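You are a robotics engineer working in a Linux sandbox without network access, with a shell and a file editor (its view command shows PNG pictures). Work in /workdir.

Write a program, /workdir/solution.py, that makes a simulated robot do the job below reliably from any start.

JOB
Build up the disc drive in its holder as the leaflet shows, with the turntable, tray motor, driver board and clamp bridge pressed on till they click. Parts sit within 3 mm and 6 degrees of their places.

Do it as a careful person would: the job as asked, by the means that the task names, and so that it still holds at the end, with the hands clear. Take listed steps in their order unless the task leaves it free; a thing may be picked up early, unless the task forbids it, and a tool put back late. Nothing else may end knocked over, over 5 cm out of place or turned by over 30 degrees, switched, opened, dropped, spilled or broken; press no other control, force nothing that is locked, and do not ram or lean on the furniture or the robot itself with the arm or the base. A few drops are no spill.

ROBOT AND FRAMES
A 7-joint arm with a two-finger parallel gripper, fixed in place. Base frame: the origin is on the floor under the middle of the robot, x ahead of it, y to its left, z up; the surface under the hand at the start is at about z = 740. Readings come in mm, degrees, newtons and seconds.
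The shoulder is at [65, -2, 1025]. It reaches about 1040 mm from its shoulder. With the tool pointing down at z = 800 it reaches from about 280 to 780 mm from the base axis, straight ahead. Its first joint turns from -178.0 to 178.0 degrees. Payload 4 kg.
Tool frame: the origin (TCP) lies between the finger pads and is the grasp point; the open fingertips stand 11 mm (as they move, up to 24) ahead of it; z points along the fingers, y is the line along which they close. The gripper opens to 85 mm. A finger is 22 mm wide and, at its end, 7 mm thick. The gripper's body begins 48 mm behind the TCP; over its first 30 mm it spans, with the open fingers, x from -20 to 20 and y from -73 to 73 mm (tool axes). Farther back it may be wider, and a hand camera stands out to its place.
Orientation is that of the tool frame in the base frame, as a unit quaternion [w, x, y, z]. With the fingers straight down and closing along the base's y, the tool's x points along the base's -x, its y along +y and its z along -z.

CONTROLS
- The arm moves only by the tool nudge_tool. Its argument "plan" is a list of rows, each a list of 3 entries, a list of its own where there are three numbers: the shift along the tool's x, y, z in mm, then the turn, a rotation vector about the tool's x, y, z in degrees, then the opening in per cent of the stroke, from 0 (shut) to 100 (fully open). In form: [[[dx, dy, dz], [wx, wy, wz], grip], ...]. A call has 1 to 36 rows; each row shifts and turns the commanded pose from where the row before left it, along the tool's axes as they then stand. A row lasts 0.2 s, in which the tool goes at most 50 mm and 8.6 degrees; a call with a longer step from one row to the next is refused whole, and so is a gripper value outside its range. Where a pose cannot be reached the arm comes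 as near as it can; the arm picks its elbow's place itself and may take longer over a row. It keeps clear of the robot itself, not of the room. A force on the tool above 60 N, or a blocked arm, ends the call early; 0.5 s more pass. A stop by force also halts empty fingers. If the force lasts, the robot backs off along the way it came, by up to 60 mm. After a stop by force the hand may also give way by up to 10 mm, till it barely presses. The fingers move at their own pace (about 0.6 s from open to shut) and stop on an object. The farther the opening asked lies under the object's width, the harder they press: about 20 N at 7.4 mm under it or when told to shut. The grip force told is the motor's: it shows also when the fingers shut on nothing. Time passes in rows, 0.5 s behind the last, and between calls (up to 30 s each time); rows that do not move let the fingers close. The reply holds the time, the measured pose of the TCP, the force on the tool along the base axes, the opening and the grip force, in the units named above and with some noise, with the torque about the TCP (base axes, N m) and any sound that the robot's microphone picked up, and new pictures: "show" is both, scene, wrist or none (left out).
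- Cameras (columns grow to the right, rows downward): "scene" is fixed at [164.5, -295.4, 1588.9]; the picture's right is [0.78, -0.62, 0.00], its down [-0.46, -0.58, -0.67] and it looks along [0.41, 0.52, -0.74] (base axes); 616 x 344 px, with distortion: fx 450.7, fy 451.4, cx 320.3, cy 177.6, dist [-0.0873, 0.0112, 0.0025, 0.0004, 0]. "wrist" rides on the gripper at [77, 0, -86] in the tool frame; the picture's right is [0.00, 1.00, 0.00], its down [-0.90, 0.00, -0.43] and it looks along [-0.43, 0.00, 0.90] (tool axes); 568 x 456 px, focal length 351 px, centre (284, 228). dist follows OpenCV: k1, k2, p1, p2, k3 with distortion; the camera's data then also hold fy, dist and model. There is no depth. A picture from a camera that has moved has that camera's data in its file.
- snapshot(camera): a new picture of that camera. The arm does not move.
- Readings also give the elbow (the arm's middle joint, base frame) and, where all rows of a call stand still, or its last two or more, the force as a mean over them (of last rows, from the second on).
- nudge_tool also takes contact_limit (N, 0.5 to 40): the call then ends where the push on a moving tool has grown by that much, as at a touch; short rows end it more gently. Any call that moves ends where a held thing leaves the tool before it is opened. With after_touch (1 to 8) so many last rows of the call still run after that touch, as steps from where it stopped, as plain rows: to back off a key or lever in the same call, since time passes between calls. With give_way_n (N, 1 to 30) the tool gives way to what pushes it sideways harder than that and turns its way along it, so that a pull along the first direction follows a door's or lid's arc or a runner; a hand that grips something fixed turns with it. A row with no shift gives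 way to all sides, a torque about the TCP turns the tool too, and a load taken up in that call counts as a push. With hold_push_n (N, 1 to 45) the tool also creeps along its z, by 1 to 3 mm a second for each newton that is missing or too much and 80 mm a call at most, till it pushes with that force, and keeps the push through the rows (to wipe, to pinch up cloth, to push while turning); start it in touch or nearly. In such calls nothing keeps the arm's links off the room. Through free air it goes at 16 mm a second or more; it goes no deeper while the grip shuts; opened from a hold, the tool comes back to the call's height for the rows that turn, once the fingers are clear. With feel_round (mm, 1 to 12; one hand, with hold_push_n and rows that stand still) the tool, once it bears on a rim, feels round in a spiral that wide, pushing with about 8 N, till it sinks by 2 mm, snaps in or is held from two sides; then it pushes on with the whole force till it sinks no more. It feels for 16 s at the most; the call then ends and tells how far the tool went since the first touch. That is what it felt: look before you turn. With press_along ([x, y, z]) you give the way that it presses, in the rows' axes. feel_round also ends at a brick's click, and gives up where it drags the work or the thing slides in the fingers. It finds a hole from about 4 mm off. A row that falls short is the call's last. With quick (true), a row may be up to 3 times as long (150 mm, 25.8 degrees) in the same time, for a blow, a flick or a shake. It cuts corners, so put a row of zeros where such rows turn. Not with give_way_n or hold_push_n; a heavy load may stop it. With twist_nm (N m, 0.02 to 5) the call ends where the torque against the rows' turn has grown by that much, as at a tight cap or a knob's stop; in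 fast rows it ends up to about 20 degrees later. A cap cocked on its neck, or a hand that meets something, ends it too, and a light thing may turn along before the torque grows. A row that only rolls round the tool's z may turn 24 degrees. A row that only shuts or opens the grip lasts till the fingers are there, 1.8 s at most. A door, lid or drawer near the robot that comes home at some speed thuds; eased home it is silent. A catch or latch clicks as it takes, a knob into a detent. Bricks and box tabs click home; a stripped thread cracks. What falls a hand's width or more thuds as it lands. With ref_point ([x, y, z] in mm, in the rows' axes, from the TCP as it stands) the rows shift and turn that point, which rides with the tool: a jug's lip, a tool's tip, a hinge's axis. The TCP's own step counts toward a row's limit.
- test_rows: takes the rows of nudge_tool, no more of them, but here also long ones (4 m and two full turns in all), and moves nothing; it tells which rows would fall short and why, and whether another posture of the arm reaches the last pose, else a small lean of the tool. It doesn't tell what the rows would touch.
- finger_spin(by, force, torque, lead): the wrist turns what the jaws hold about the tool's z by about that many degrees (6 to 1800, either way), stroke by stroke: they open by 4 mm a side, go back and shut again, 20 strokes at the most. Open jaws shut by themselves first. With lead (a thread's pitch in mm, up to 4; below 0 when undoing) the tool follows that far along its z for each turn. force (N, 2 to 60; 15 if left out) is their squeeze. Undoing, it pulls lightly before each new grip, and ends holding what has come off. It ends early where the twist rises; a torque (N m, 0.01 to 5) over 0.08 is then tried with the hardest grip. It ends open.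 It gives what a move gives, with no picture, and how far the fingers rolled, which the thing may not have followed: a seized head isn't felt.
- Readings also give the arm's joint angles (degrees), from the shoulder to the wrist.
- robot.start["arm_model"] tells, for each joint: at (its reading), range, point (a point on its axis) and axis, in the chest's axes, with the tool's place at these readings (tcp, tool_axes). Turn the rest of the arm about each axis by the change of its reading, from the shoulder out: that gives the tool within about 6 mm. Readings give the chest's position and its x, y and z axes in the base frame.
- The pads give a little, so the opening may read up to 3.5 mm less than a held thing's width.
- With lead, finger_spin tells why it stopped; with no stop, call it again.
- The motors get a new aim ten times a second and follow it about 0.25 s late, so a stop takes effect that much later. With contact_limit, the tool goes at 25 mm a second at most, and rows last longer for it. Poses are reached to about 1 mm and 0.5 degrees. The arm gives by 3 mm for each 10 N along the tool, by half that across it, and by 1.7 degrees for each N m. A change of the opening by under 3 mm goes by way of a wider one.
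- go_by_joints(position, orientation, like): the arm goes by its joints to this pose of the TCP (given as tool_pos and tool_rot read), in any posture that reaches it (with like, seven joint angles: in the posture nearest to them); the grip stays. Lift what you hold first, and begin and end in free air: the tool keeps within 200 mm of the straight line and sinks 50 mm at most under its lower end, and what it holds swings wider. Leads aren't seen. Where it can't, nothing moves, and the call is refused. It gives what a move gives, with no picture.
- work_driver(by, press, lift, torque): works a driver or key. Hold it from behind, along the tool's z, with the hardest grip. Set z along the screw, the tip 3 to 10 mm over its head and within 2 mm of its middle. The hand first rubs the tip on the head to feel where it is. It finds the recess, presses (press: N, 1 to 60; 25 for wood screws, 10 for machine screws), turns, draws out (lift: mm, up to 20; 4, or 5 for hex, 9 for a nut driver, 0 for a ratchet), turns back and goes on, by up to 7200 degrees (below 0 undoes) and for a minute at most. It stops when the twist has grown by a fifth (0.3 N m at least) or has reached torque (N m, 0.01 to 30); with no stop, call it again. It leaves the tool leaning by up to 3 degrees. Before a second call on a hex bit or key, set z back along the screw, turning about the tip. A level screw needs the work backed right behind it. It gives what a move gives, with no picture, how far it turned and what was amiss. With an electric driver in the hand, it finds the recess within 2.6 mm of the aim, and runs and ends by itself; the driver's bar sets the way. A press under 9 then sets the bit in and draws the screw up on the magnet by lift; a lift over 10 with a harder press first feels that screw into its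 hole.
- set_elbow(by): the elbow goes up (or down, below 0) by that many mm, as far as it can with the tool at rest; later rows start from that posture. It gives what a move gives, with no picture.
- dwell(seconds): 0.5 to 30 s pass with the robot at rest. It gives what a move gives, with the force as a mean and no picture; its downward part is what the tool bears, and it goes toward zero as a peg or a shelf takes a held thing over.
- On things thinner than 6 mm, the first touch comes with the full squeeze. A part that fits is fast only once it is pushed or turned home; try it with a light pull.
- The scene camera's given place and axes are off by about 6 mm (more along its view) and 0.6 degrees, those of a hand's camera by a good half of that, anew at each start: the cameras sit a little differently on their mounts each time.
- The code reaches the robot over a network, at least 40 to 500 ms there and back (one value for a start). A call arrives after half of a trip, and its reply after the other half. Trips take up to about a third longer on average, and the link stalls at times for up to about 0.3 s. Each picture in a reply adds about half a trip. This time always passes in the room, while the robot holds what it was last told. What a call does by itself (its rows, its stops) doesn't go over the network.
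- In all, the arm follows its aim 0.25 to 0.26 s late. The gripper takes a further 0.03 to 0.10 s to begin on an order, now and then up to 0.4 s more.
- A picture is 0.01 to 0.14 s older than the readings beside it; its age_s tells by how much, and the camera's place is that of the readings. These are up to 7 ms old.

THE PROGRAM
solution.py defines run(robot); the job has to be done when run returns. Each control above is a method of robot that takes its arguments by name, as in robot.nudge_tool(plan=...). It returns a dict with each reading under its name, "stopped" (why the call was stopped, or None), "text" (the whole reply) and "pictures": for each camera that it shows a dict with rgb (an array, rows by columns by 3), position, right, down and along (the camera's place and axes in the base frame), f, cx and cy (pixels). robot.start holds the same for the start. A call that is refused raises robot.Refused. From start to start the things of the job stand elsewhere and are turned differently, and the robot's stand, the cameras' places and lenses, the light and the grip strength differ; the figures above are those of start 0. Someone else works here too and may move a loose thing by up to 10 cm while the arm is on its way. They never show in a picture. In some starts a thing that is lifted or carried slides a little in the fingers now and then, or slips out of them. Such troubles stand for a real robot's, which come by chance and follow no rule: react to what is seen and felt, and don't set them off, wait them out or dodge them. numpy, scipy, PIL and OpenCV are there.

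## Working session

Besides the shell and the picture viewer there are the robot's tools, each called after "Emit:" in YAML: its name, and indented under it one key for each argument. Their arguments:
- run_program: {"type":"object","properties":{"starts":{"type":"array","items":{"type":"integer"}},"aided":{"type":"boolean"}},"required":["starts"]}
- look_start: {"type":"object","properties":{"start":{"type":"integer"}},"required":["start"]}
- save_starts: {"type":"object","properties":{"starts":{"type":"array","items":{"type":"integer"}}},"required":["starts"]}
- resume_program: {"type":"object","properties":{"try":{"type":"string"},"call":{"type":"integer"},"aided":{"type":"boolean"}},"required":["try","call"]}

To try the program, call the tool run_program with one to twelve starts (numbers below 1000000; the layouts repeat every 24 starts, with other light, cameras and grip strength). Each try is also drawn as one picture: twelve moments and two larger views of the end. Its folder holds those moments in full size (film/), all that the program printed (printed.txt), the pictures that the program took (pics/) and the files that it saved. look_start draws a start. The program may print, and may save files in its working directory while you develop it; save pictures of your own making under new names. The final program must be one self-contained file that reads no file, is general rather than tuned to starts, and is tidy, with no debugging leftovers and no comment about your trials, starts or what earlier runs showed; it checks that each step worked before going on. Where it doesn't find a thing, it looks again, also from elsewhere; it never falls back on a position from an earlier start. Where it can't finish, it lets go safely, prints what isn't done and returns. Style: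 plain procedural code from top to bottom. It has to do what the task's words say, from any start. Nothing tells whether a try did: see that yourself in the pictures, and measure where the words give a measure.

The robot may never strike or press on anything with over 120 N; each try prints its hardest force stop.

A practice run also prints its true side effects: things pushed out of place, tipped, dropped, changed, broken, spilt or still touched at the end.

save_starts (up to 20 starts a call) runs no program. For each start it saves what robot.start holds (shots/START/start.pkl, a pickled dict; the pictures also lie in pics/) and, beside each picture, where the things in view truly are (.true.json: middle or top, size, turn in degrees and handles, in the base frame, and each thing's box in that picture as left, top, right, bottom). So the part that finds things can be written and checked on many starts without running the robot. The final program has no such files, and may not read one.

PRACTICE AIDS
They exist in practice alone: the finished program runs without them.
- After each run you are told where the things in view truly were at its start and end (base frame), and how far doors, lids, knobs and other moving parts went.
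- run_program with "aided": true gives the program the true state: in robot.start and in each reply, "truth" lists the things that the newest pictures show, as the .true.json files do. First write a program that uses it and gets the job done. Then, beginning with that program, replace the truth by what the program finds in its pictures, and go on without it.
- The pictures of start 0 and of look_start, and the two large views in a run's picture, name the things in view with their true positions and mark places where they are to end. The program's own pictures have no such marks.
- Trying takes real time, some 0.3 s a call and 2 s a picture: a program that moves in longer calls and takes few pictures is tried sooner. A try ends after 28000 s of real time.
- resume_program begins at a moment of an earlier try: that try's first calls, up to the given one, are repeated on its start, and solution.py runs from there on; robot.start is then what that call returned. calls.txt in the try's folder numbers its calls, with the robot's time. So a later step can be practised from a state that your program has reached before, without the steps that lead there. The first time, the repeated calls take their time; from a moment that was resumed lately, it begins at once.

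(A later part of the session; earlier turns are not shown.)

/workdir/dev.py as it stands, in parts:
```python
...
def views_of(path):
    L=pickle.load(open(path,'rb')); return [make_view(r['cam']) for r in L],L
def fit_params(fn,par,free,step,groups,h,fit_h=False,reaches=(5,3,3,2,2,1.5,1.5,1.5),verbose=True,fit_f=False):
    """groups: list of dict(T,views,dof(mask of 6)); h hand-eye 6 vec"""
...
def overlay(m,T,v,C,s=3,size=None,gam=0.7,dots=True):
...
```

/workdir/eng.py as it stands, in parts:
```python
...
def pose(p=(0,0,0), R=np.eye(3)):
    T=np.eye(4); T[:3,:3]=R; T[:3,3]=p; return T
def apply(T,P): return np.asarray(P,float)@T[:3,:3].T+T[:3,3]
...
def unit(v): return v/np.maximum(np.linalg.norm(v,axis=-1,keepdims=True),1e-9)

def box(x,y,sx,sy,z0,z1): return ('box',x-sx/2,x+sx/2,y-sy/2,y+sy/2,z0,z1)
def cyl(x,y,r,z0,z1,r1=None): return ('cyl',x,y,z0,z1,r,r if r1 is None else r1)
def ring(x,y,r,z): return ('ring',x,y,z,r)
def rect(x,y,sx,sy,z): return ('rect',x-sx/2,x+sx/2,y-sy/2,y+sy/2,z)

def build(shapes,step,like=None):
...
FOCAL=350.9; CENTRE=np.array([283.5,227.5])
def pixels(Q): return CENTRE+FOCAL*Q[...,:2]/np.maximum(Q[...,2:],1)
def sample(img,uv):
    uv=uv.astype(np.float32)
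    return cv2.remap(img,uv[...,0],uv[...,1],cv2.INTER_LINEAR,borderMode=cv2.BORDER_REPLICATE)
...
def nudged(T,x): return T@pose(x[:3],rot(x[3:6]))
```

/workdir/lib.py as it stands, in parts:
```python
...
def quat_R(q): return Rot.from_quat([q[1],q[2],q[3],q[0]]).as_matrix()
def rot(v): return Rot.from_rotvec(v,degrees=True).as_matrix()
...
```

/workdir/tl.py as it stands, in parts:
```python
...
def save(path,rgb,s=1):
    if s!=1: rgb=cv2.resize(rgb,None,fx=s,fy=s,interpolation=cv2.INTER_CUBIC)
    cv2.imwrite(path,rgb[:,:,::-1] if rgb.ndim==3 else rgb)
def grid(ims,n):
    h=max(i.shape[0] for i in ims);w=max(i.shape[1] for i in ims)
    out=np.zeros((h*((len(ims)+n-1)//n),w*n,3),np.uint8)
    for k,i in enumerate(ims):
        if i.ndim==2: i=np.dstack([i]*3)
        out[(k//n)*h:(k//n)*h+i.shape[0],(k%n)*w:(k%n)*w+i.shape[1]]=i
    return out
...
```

View /workdir/v/a.png

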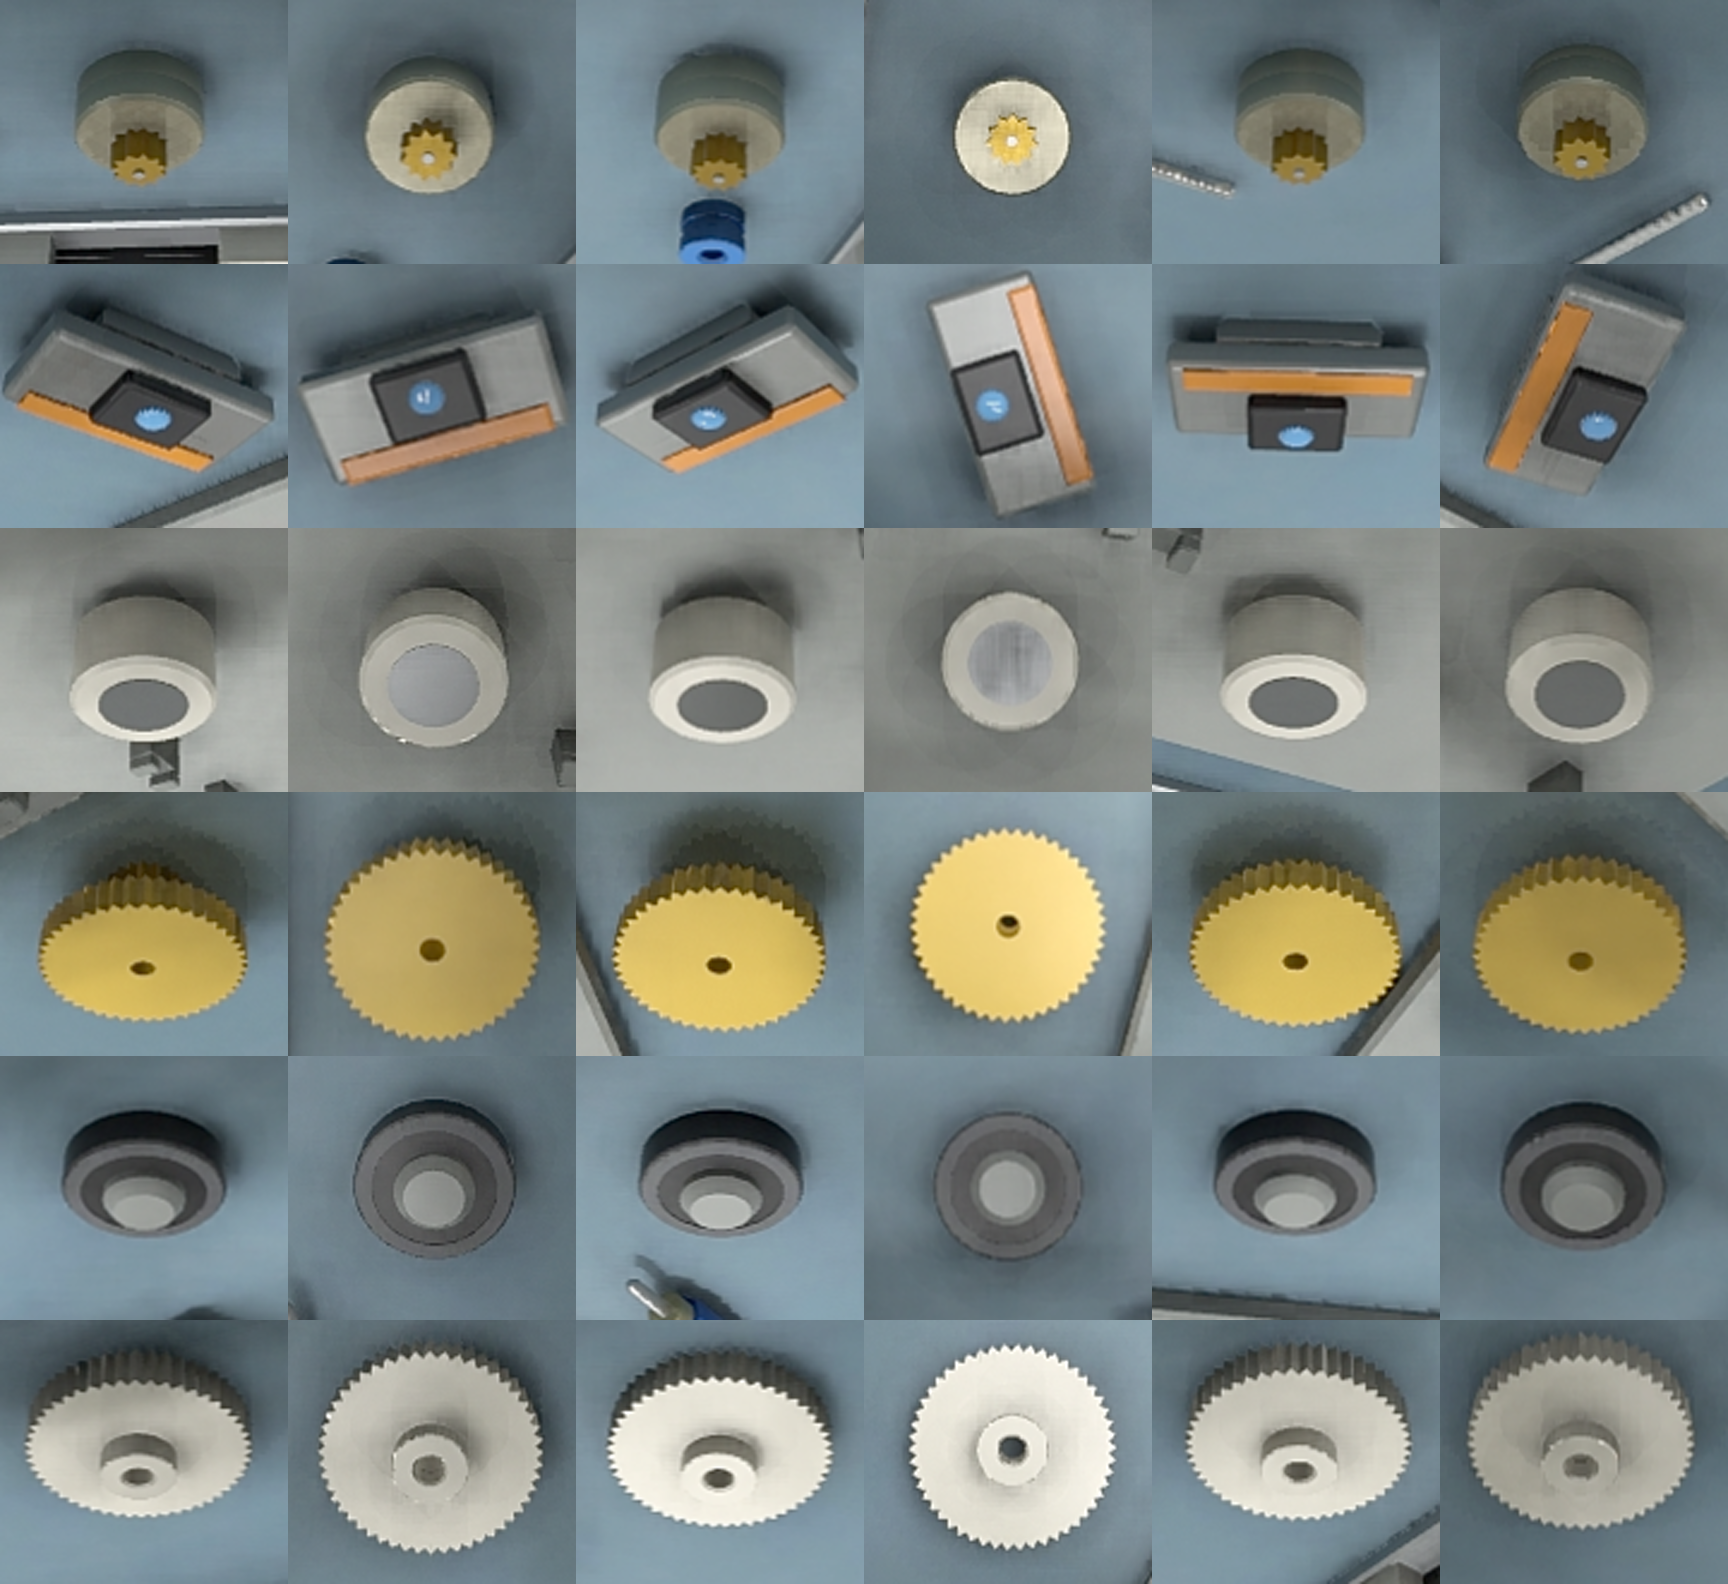

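View /workdir/v/b.png

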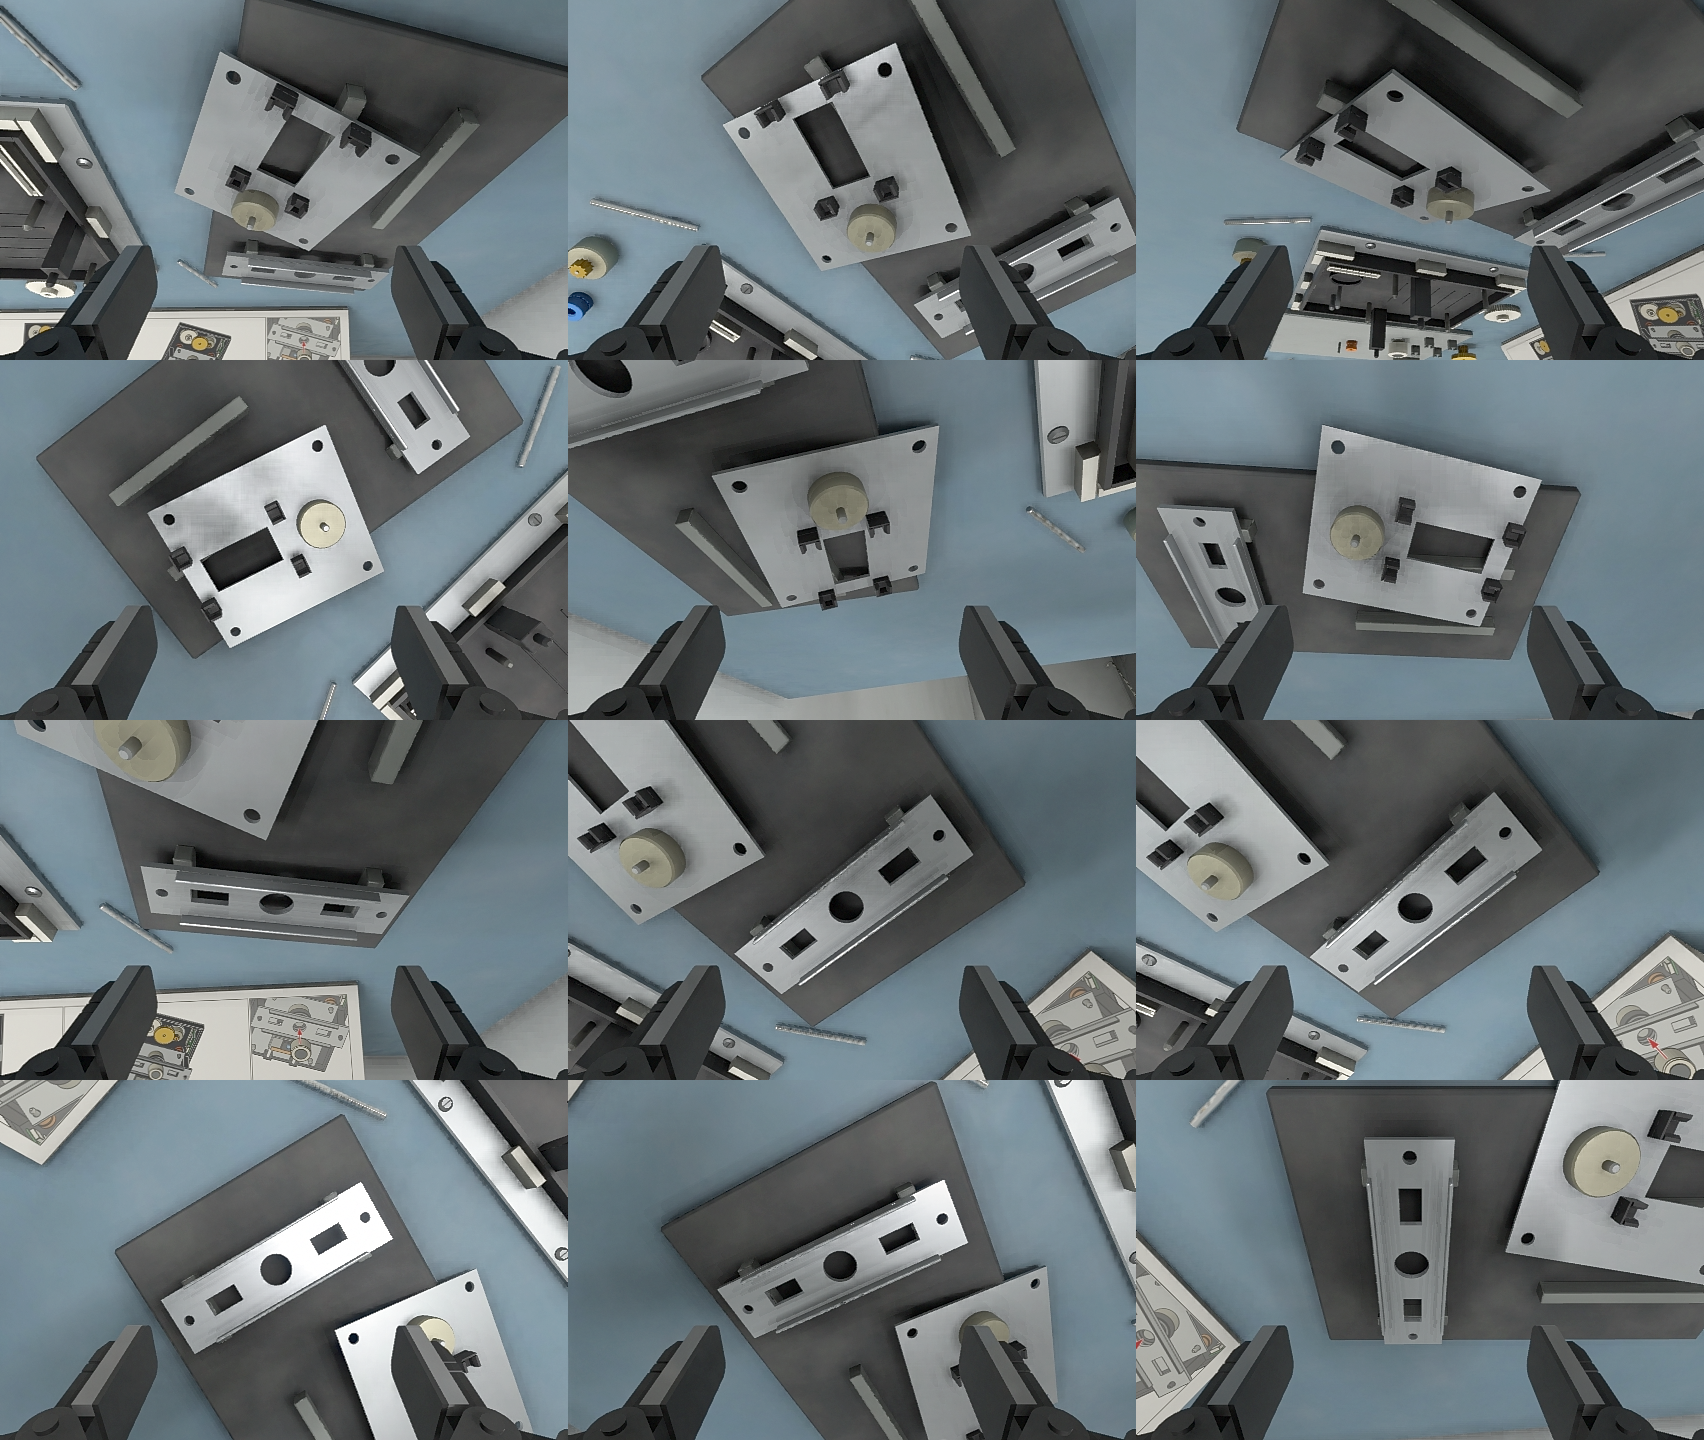

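```bash
cd /workdir; cat > m_parts.py <<'EOF'
from dev import *
import sys
V,L=views_of('runs/008_start6/log.pkl');V5,L5=views_of('runs/005_start6/log.pkl');h=np.array([2.9,.16,-4.99,.23,.33,-.12])
B=np.array([0.3,-0.5,-0.3])
def tri(obs):
    A=np.zeros((3,3));b=np.zeros(3)
    for v,u,w in obs:
        C=nudged(v.given,h);d=unit(C[:3,:3]@np.r_[(np.array([u,w])-CENTRE)/FOCAL,1]);M=np.eye(3)-np.outer(d,d);A+=M;b+=M@C[:3,3]
    return np.linalg.solve(A,b)
S={}
S['motor']=(lambda p:[cyl(0,0,p.r,0,p.h),cyl(0,0,p.pr,p.p0,p.p1),ring(0,0,p.sr,p.p1)],dict(r=12,h=11,pr=4.8,p0=12,p1=19,sr=1),[435,282,740],0,V[13:19]+V5[13:14])
S['clamper']=(lambda p:[cyl(0,0,p.br,0,p.z0),cyl(0,0,p.r,p.z0,p.h-1),cyl(0,0,p.r,p.h-1,p.h,p.r1),ring(0,0,p.ir,p.h)],dict(br=7,z0=4,r=13,h=19,r1=12,ir=8),[630,85,748],0,V[25:31])
S['double']=(lambda p:[cyl(0,0,p.br,0,p.z0),cyl(0,0,p.r,p.z0,p.h),ring(0,0,p.ir,p.h)],dict(br=7.5,z0=12,r=17,h=19,ir=2.1),[745,59,740],0,V[31:37])
S['turntable']=(lambda p:[cyl(0,0,p.r,0,p.h),ring(0,0,p.ir,p.h),cyl(0,0,p.c0,p.h,p.ch,p.c1)],dict(r=14.7,h=8,ir=11.3,c0=7.4,c1=5.6,ch=11.5),[673,-102,740],0,V[37:43])
S['gear']=(lambda p:[cyl(0,0,p.r,0,p.h),cyl(0,0,p.hr,p.h,p.hh),ring(0,0,p.ir,p.hh)],dict(r=19,h=8,hr=6.5,hh=12,ir=2.6),[702,226,740],0,V[43:49])
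S['damper']=(lambda p:[cyl(0,0,p.r,0,p.h),ring(0,0,p.ir,p.h)],dict(r=7.2,h=11,ir=3),[445,238,740],0,V5[2:4]+V5[7:11]+V5[13:15]+V5[17:19]+V[13:16])
S['sled']=(lambda p:[box(0,0,p.kx,p.ky,0,p.z0),box(0,0,p.sx,p.sy,p.z0,p.h),box(0,p.by,p.bx,p.bl,p.h,p.bh),rect(0,p.oy,p.ox,p.ol,p.h),ring(0,p.ly,p.lr,p.bh)],dict(kx=28,ky=20,z0=6,sx=46,sy=22,h=11,by=-2,bx=16,bl=12,bh=15,oy=8,ox=40,ol=4.5,ly=-2,lr=3),[432,0,740],-162,V[19:25])
if __name__=='__main__':
  ims=[]
  for n,(fn,par,t,yaw,vs) in S.items():
    g=[dict(T=pose(np.array(t)+B,rot([0,0,yaw])),views=vs,dof=[1,1,0,0,0,n=='sled'])]
    print(n);par,_=fit_params(fn,par,list(par),1,g,h,False,(5,4,4,3,3,2,2,2,2))
    m=build(fn(Rec(**par)),1.5)
    ims+=[overlay(m,g[0]['T'],v,nudged(v.given,h),3.5,115) for v in (vs[0],vs[1],vs[4])]
  save('v/a.png',grid(ims[:12],3)); save('v/b.png',grid(ims[12:],3))
  save('v/a.png',grid(ims,6),0.8)
  H=[tri([(V[2],*a),(V[4],*b)]) for a,b in [((884-568,69+40),(168,519-360+40)),((744-568,133+40),(235,632-360+40)),((951-568,228+40),(317,445-360+40)),((826-568,258+40),(367,566-360+40))]]
  print(np.round(H,1))
EOF
python3 m_parts.py
```

```text
motor
rms 0.397 w 0.4 h [ 2.9   0.16 -4.99  0.23  0.33 -0.12] f 350.9
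r=11.85(0.01) h=10.99(0.03) pr=4.85(0.02) p0=13.69(0.06) p1=19.12(0.04) sr=0.70(0.04)
  T [435.   281.12 739.7 ] yaw 0.00 tilt 0.00
clamper
rms 0.267 w 0.64 h [ 2.9   0.16 -4.99  0.23  0.33 -0.12] f 350.9
br=7.33(0.09) z0=5.09(0.04) r=12.99(0.01) h=19.14(0.01) r1=12.05(0.02) ir=8.04(0.02)
  T [630.43  84.55 747.7 ] yaw 0.00 tilt 0.00
double
rms 0.388 w 0.46 h [ 2.9   0.16 -4.99  0.23  0.33 -0.12] f 350.9
br=6.87(0.07) z0=13.00(0.04) r=17.99(0.01) h=19.16(0.02) ir=2.09(0.03)
  T [745.17  58.62 739.7 ] yaw 0.00 tilt 0.00
turntable
rms 0.307 w 0.59 h [ 2.9   0.16 -4.99  0.23  0.33 -0.12] f 350.9
r=14.58(0.01) h=7.63(0.02) ir=11.53(0.02) c0=7.51(0.02) c1=5.52(0.02) ch=11.70(0.03)
  T [ 673.22 -102.08  739.7 ] yaw 0.00 tilt 0.00
gear
rms 0.364 w 0.49 h [ 2.9   0.16 -4.99  0.23  0.33 -0.12] f 350.9
r=20.03(0.01) h=7.09(0.02) hr=6.80(0.02) hh=11.80(0.03) ir=2.75(0.03)
  T [701.95 224.92 739.7 ] yaw 0.00 tilt 0.00
damper
rms 0.323 w 0.58 h [ 2.9   0.16 -4.99  0.23  0.33 -0.12] f 350.9
r=7.30(0.01) h=10.79(0.03) ir=2.62(0.03)
  T [445.11 237.34 739.7 ] yaw 0.00 tilt 0.00
sled
rms 0.352 w 0.45 h [ 2.9   0.16 -4.99  0.23  0.33 -0.12] f 350.9
kx=29.37(0.10) ky=21.52(0.04) z0=5.90(0.03) sx=45.75(0.04) sy=21.53(0.03) h=11.55(0.02) by=-2.55(0.03) bx=17.43(0.04) bl=13.39(0.05) bh=14.85(0.03) oy=8.00(0.02) ox=40.32(0.08) ol=5.77(0.04) ly=-3.53(0.05) lr=3.06(0.04)
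  T [ 4.3226e+02 -6.9000e-01  7.3970e+02] yaw -162.44 tilt 0.00
[[479.  478.  765.9]
 [453.3 408.  750.5]
 [562.1 447.8 763.5]
 [535.9 377.9 746. ]]
```

View /workdir/v/a.png

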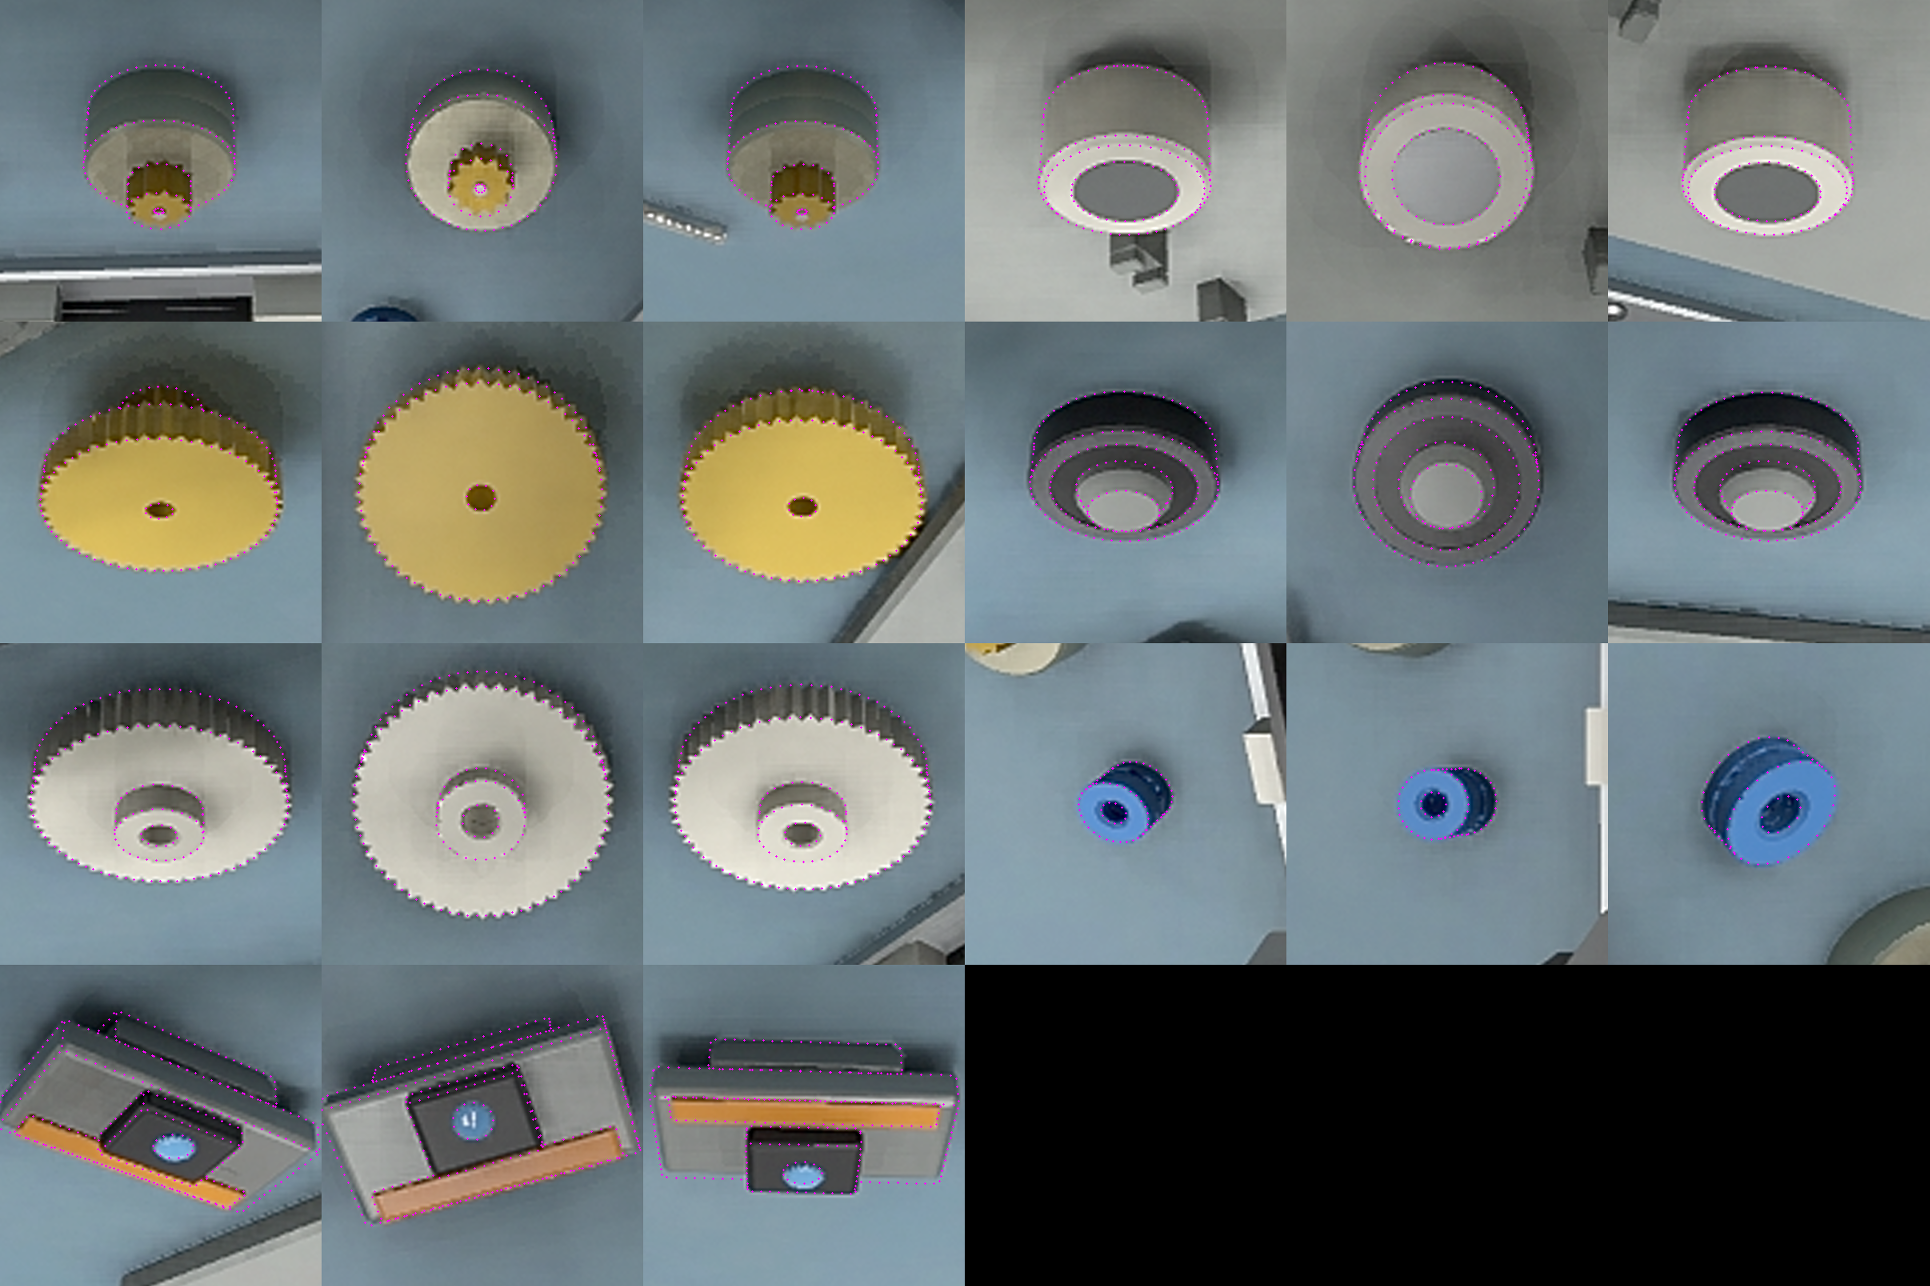

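```bash
cd /workdir
cat > m_big.py <<'EOF'
from m_parts import *
def ort(v,T,x0,x1,y0,y1,s=5,tick=10,gam=0.6):
    X,Y=np.meshgrid(np.arange(x0,x1,1/s),np.arange(y1,y0,-1/s))
    im=sample(v.rgb,pixels(apply(inv(nudged(v.given,h))@T,np.stack([X,Y,0*X],-1))))
    im=(255*(im/255.)**gam).astype(np.uint8)
    for x in range(int(np.ceil(x0/tick)*tick),int(x1),tick):
        u=int(round((x-x0)*s));cv2.putText(im,str(x),(u-8,12),0,0.4,(255,0,255),1)
        for y in range(int(np.ceil(y0/tick)*tick),int(y1),tick): cv2.drawMarker(im,(u,int(round((y1-y)*s))),(255,0,255),0,5,1)
    for y in range(int(np.ceil(y0/tick)*tick),int(y1),tick): cv2.putText(im,str(y),(0,int((y1-y)*s)+4),0,0.4,(255,0,255),1)
    return im
H=np.array([[479,478,765.9],[453.3,408,750.5],[562.1,447.8,763.5],[535.9,377.9,746]])
y=unit(H[0]+H[1]-H[2]-H[3]);x=unit(H[0]+H[2]-H[1]-H[3]);z=unit(np.cross(x,y));x=np.cross(y,z)
TD=pose(H.mean(0),np.c_[x,y,z])
if __name__=='__main__':
  print(TD)
  save('v/a.png',grid([ort(V[4],TD,-55,55,-60,60),ort(V[10],pose([616,456,761],rot([0,0,-100])),-70,70,-60,60),ort(V[10],pose([616,456,748],rot([0,0,-100])),-90,90,-130,70,3),
    ort(V5[25],pose([595,45,748],rot([0,0,-90])),-110,110,-60,130,3),ort(V5[21],pose([595,45,748],rot([0,0,-90])),-110,110,-130,60,3),ort(V5[28],pose([595,45,748],rot([0,0,-90])),-110,110,-60,130,3)],3))
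  save('v/b.png',grid([cv2.resize((255*(v.rgb/255.)**0.6).astype(np.uint8)[150:300,200:370],None,fx=2.2,fy=2.2,interpolation=cv2.INTER_CUBIC) for v in V5[30:35]]+[cv2.resize((255*(v.rgb/255.)**0.5).astype(np.uint8)[230:],None,fx=0.66,fy=0.66) for v in V5[35:43:2]+V5[42:]],5))
EOF
python3 m_big.py
```

```text
[[ 3.41858364e-01 -9.38991972e-01 -3.77747899e-02  5.07575000e+02]
 [ 9.14774415e-01  3.41709209e-01 -2.15459011e-01  4.27925000e+02]
 [ 2.15222275e-01  3.91010538e-02  9.75781984e-01  7.56475000e+02]
 [ 0.00000000e+00  0.00000000e+00  0.00000000e+00  1.00000000e+00]]
```

View /workdir/v/a.png

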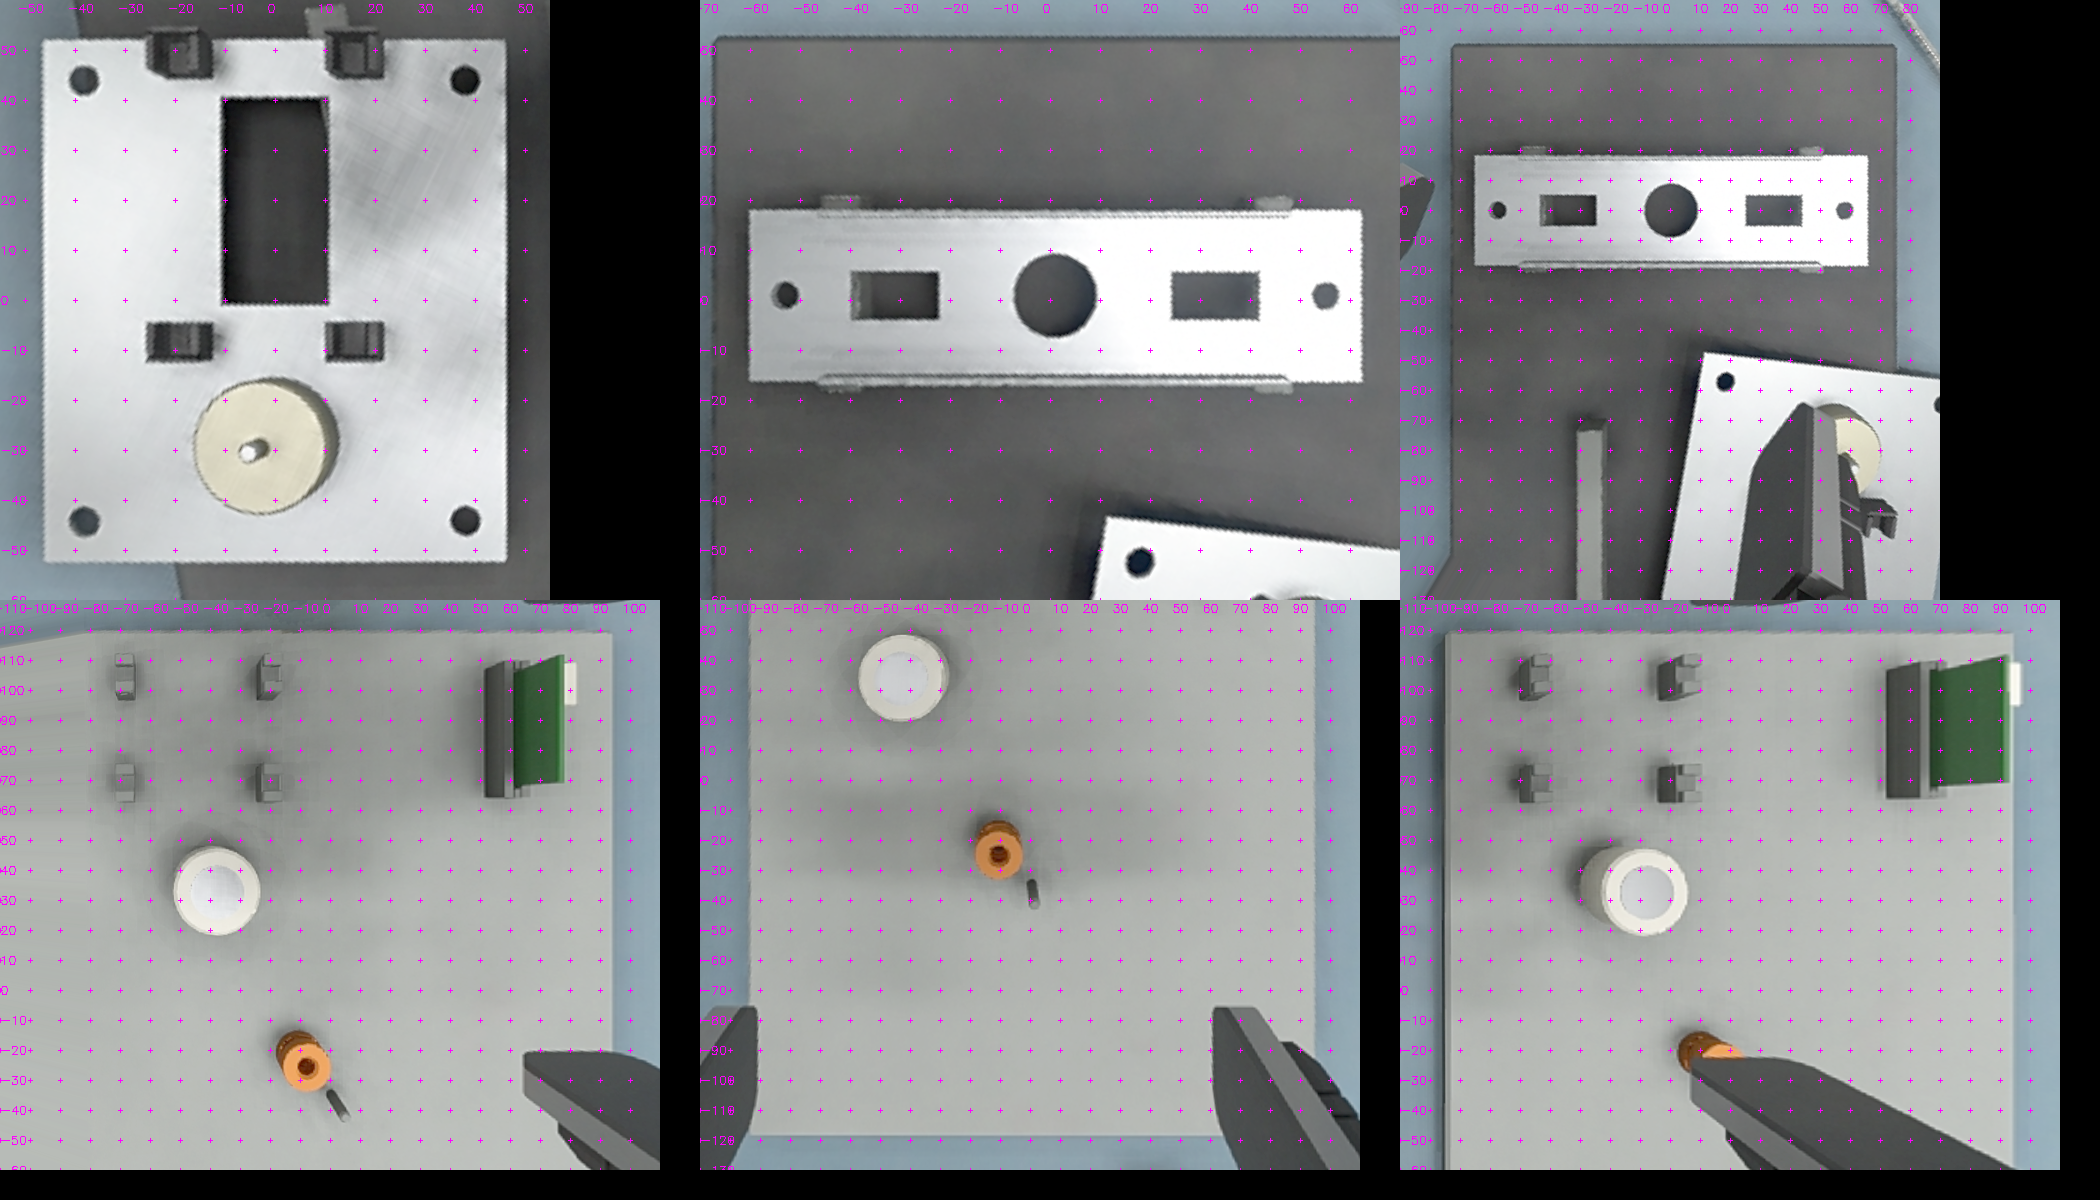

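View /workdir/v/b.png

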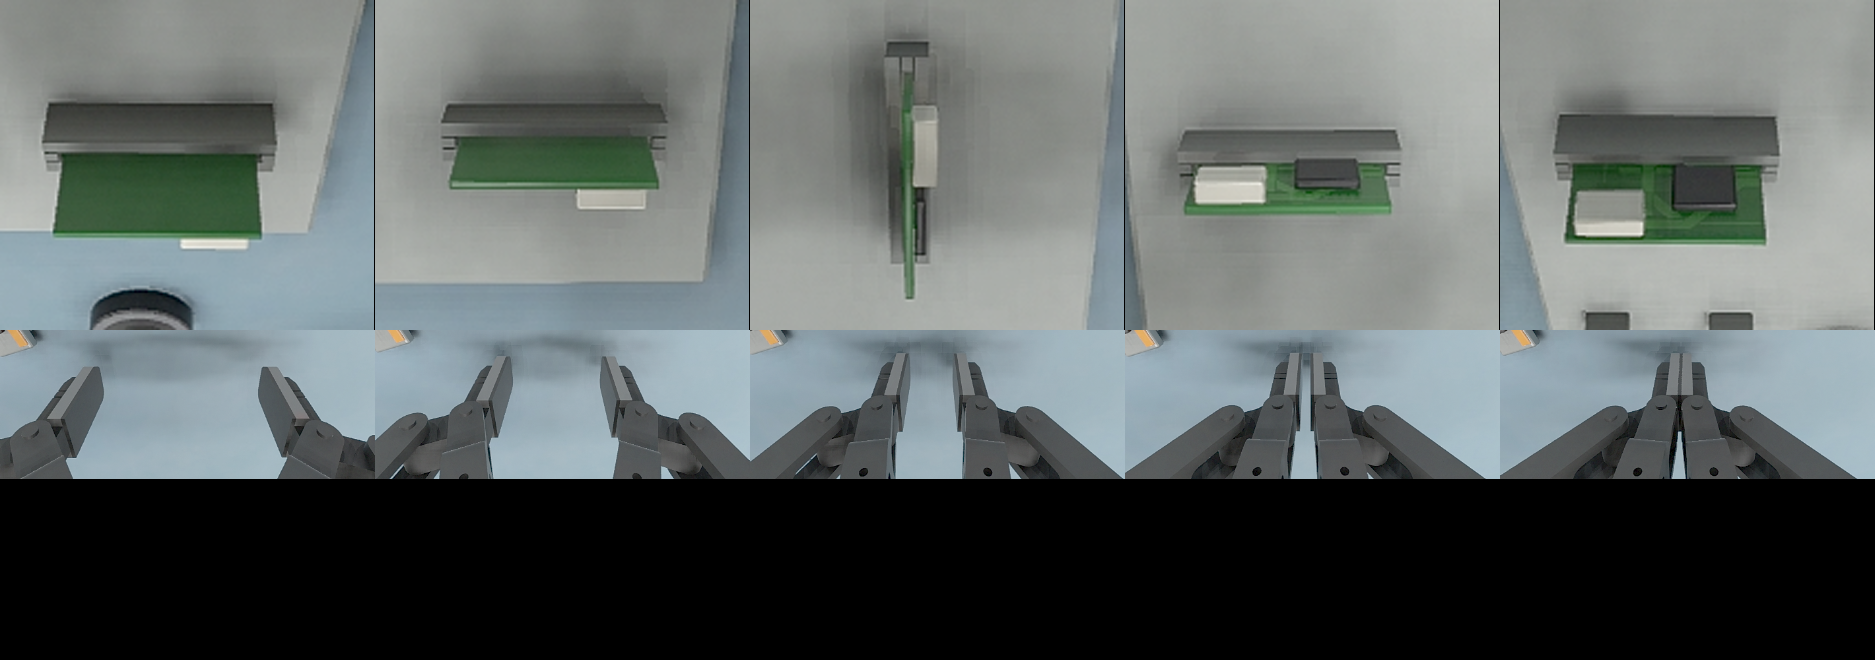

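```bash
cd /workdir; cat > m_big2.py <<'EOF'
from m_big import *
def deck(p):
    s=[box(0,0,p.sx,p.sy,-p.t,0),rect(0,p.wy,p.wx,p.wl,0),cyl(0,p.my,p.mr,0,p.mh),cyl(0,p.my,p.sr,p.mh,p.sh)]
    for a in (-1,1):
        s+=[ring(a*p.hx,b*p.hy,p.hr,0) for b in (-1,1)]
        for y in (p.y0,p.y1): s+=[box(a*p.qx,y,p.qw,p.ql,0,p.qh)]
    return s
def bridge(p):
    s=[box(0,0,p.sx,p.sy,0,p.t),ring(0,0,p.r,p.t)]
    for a in (-1,1): s+=[ring(a*p.hx,0,p.hr,p.t),rect(a*p.wx,0,p.ww,p.wl,p.t),box(0,a*p.ry,p.rx,p.rw,p.t,p.rh)]
    return s
def dark(p):
    return [box(0,0,p.sx,p.sy,-8,0)]+[box(a*p.ax,p.ay,p.aw,p.al,0,p.ah) for a in (-1,1)]+[box(p.bx,p.by,p.bw,p.bl,0,p.bh),box(p.cx,p.by,p.bw,p.bl,0,p.bh)]
def grey(p):
    return [box(0,0,p.sx,p.sy,-8,0),cyl(p.px,p.py,p.pr,0,p.ph),box(p.ax,p.ay,p.aw,p.al,0,p.ah)]+[box(x,y,p.qw,p.ql,0,p.qh) for x in (p.x0,p.x1) for y in (p.y0,p.y1)]
def pcb(p):
    return [box(0,0,p.t,p.l,0,p.h),('box',0.8,p.cx,p.cy0,p.cy1,p.cz0,p.cz1),('box',0.8,p.dx,p.dy0,p.dy1,p.dz0,p.dz1),box(0,0,9,43,0,9)]
ims=[]
for n,fn,par,T,dof,vs in [
 ('deck',deck,dict(sx=92,sy=104,t=2.5,wy=20,wx=21,wl=41,my=-28,mr=13,mh=9,sr=2,sh=16,hx=38,hy=44,hr=2.9,y0=-8,y1=48,qx=17,qw=9,ql=7,qh=9),TD,[1]*6,V[1:10]+V[12:13]),
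 ('bridge',bridge,dict(sx=122,sy=34,t=3,r=8.2,hx=54,hr=2.7,wx=32,ww=17,wl=10,ry=16,rx=90,rw=2,rh=9),pose([616.5,455.3,757.7],rot([0,0,-100])),[1,1,0,1,1,1],V[7:13]+V[3:5]),
 ('dark',dark,dict(sx=150,sy=240,ax=43,ay=65,aw=8,al=38,ah=10,bx=-24,by=-45,bw=8,bl=80,bh=10,cx=26),pose([616-65*0.985-0.2,456+65*0.174-0.5,747.7],rot([0,0,-100])),[1,1,0,0,0,1],V[1:13]),
 ('grey',grey,dict(sx=189,sy=238,px=0,py=-35,pr=1.5,ph=16,ax=57,ay=85,aw=9,al=43,ah=9,x0=-67,x1=-22,y0=68,y1=101,qw=6,ql=10,qh=11),pose([595.3,44.5,747.7],rot([0,0,-90])),[1,1,0,0,0,1],V5[21:35]+V[25:31]),
 ('pcb',pcb,dict(t=1.6,l=36,h=28,cx=5,cy0=4,cy1=16,cz0=21,cz1=27,dx=2.5,dy0=-12,dy1=-1,dz0=12,dz1=22),pose([680.3,-12.5,747.7],rot([0,0,-90])),[1,1,0,1,1,1],V5[30:35]+V5[24:27])]:
    g=[dict(T=T,views=vs,dof=dof)]
    print(n);par,_=fit_params(fn,par,list(par),1.5,g,h,False,(7,6,5,4,4,3,3,2,2,2,2))
    m=build(fn(Rec(**par)),1.5)
    sz=dict(deck=260,bridge=260,dark=450,grey=450,pcb=130)[n]
    ims+=[overlay(m,g[0]['T'],v,nudged(v.given,h),600/sz,sz) for v in {'deck':(V[5],V[6]),'bridge':(V[8],V[12]),'dark':(V[4],),'grey':(V5[26],),'pcb':(V5[32],V5[34])}[n]]
save('v/a.png',grid(ims,3))
# finger pads in the tool frame
from lib import quat_R
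for k in range(35,43):
    v=V5[k];r=L5[k];v.free[280:375]=1
    T=pose(np.array(r['tool_pos'])+[0.3,-0.5,0],quat_R(r['tool_rot']))
    tip=np.interp(r['finger_gap'],[0,12.4,25.3,38,51.3,68.3,85],[24,24.2,23.9,22.8,20.8,16.7,11])
    fn=lambda p:[('box',-11,p.x,p.y,p.y+p.t,p.z-37,p.z),('box',-11,p.x,-p.y2-p.t,-p.y2,p.z-37,p.z)]
    par,_=fit_params(fn,dict(x=11,y=r['finger_gap']/2,y2=r['finger_gap']/2,t=7,z=tip),['y','y2','t','z'],1,[dict(T=T,views=[v],dof=[0]*6)],h,False,(4,3,2,2),verbose=False)
    print(r['finger_gap'],tip.round(1),{k:round(x,2) for k,x in par.items()})
EOF
python3 m_big2.py | sed 's/np.float64//g; s/([0-9.]*) / /g'
```

```text
deck
rms 0.27 w 0.65 h [ 2.9   0.16 -4.99  0.23  0.33 -0.12] f 350.9
sx=92.43 sy=104.22 t=2.06 wy=20.00 wx=21.84 wl=41.80 my=-27.95 mr=13.03 mh=9.09 sr=1.93 sh=16.13 hx=38.11 hy=44.03 hr=3.04 y0=-8.03 y1=48.09 qx=17.06 qw=9.88 ql=7.58 qh=8.85(0.02)
  T [507.52 427.8  756.39] yaw 69.62 tilt 12.47
bridge
rms 0.3 w 0.59 h [ 2.9   0.16 -4.99  0.23  0.33 -0.12] f 350.9
sx=122.53 sy=34.20 t=3.11 r=8.47 hx=54.17 hr=2.72 wx=32.13 ww=17.87 wl=9.79 ry=16.27 rx=92.13 rw=1.42 rh=8.74(0.01)
  T [616.68 455.24 757.7 ] yaw -100.05 tilt 0.11
dark
rms 0.355 w 0.33 h [ 2.9   0.16 -4.99  0.23  0.33 -0.12] f 350.9
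sx=149.01 sy=238.69 ax=43.83 ay=63.77 aw=7.74 al=37.22 ah=9.67 bx=-26.48 by=-45.49 bw=7.75 bl=80.61 bh=9.74 cx=25.60(0.02)
  T [552.5 466.2 747.7] yaw -100.04 tilt 0.00
grey
rms 0.335 w 0.5 h [ 2.9   0.16 -4.99  0.23  0.33 -0.12] f 350.9
sx=187.87 sy=238.06 px=-0.26 py=-34.87 pr=1.71 ph=13.37 ax=54.88 ay=85.28 aw=7.66 al=43.08 ah=10.63 x0=-68.41 x1=-22.27 y0=68.33 y1=102.38 qw=5.66 ql=11.85 qh=9.78(0.02)
  T [595.14  44.29 747.7 ] yaw -89.99 tilt 0.00
pcb
rms 0.325 w 0.5 h [ 2.9   0.16 -4.99  0.23  0.33 -0.12] f 350.9
t=0.00 l=36.37 h=28.06 cx=4.33 cy0=3.98 cy1=15.91 cz0=20.45 cz1=27.42 dx=2.49 dy0=-12.97 dy1=-1.08 dz0=10.21 dz1=21.89(0.08)
  T [680.46 -10.94 747.71] yaw -90.00 tilt 1.27
85.3 11.0 {'x': 11, 'y': (42.75), 'y2': (42.96), 't': (6.72), 'z': (11.03)}
68.3 16.7 {'x': 11, 'y': (34.57), 'y2': (34.01), 't': (6.65), 'z': (16.4)}
51.3 20.8 {'x': 11, 'y': (25.78), 'y2': (25.91), 't': (6.67), 'z': (20.53)}
38.0 22.8 {'x': 11, 'y': (19.41), 'y2': (19.31), 't': (6.67), 'z': (22.96)}
25.3 23.9 {'x': 11, 'y': (13.08), 'y2': (12.46), 't': (6.66), 'z': (23.7)}
12.4 24.2 {'x': 11, 'y': (6.46), 'y2': (5.98), 't': (6.64), 'z': (24.41)}
5.0 24.1 {'x': 11, 'y': (2.49), 'y2': (2.36), 't': (6.64), 'z': (24.21)}
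0.0 24.0 {'x': 11, 'y': (-0.54), 'y2': (0.54), 't': (6.45), 'z': (23.64)}
```

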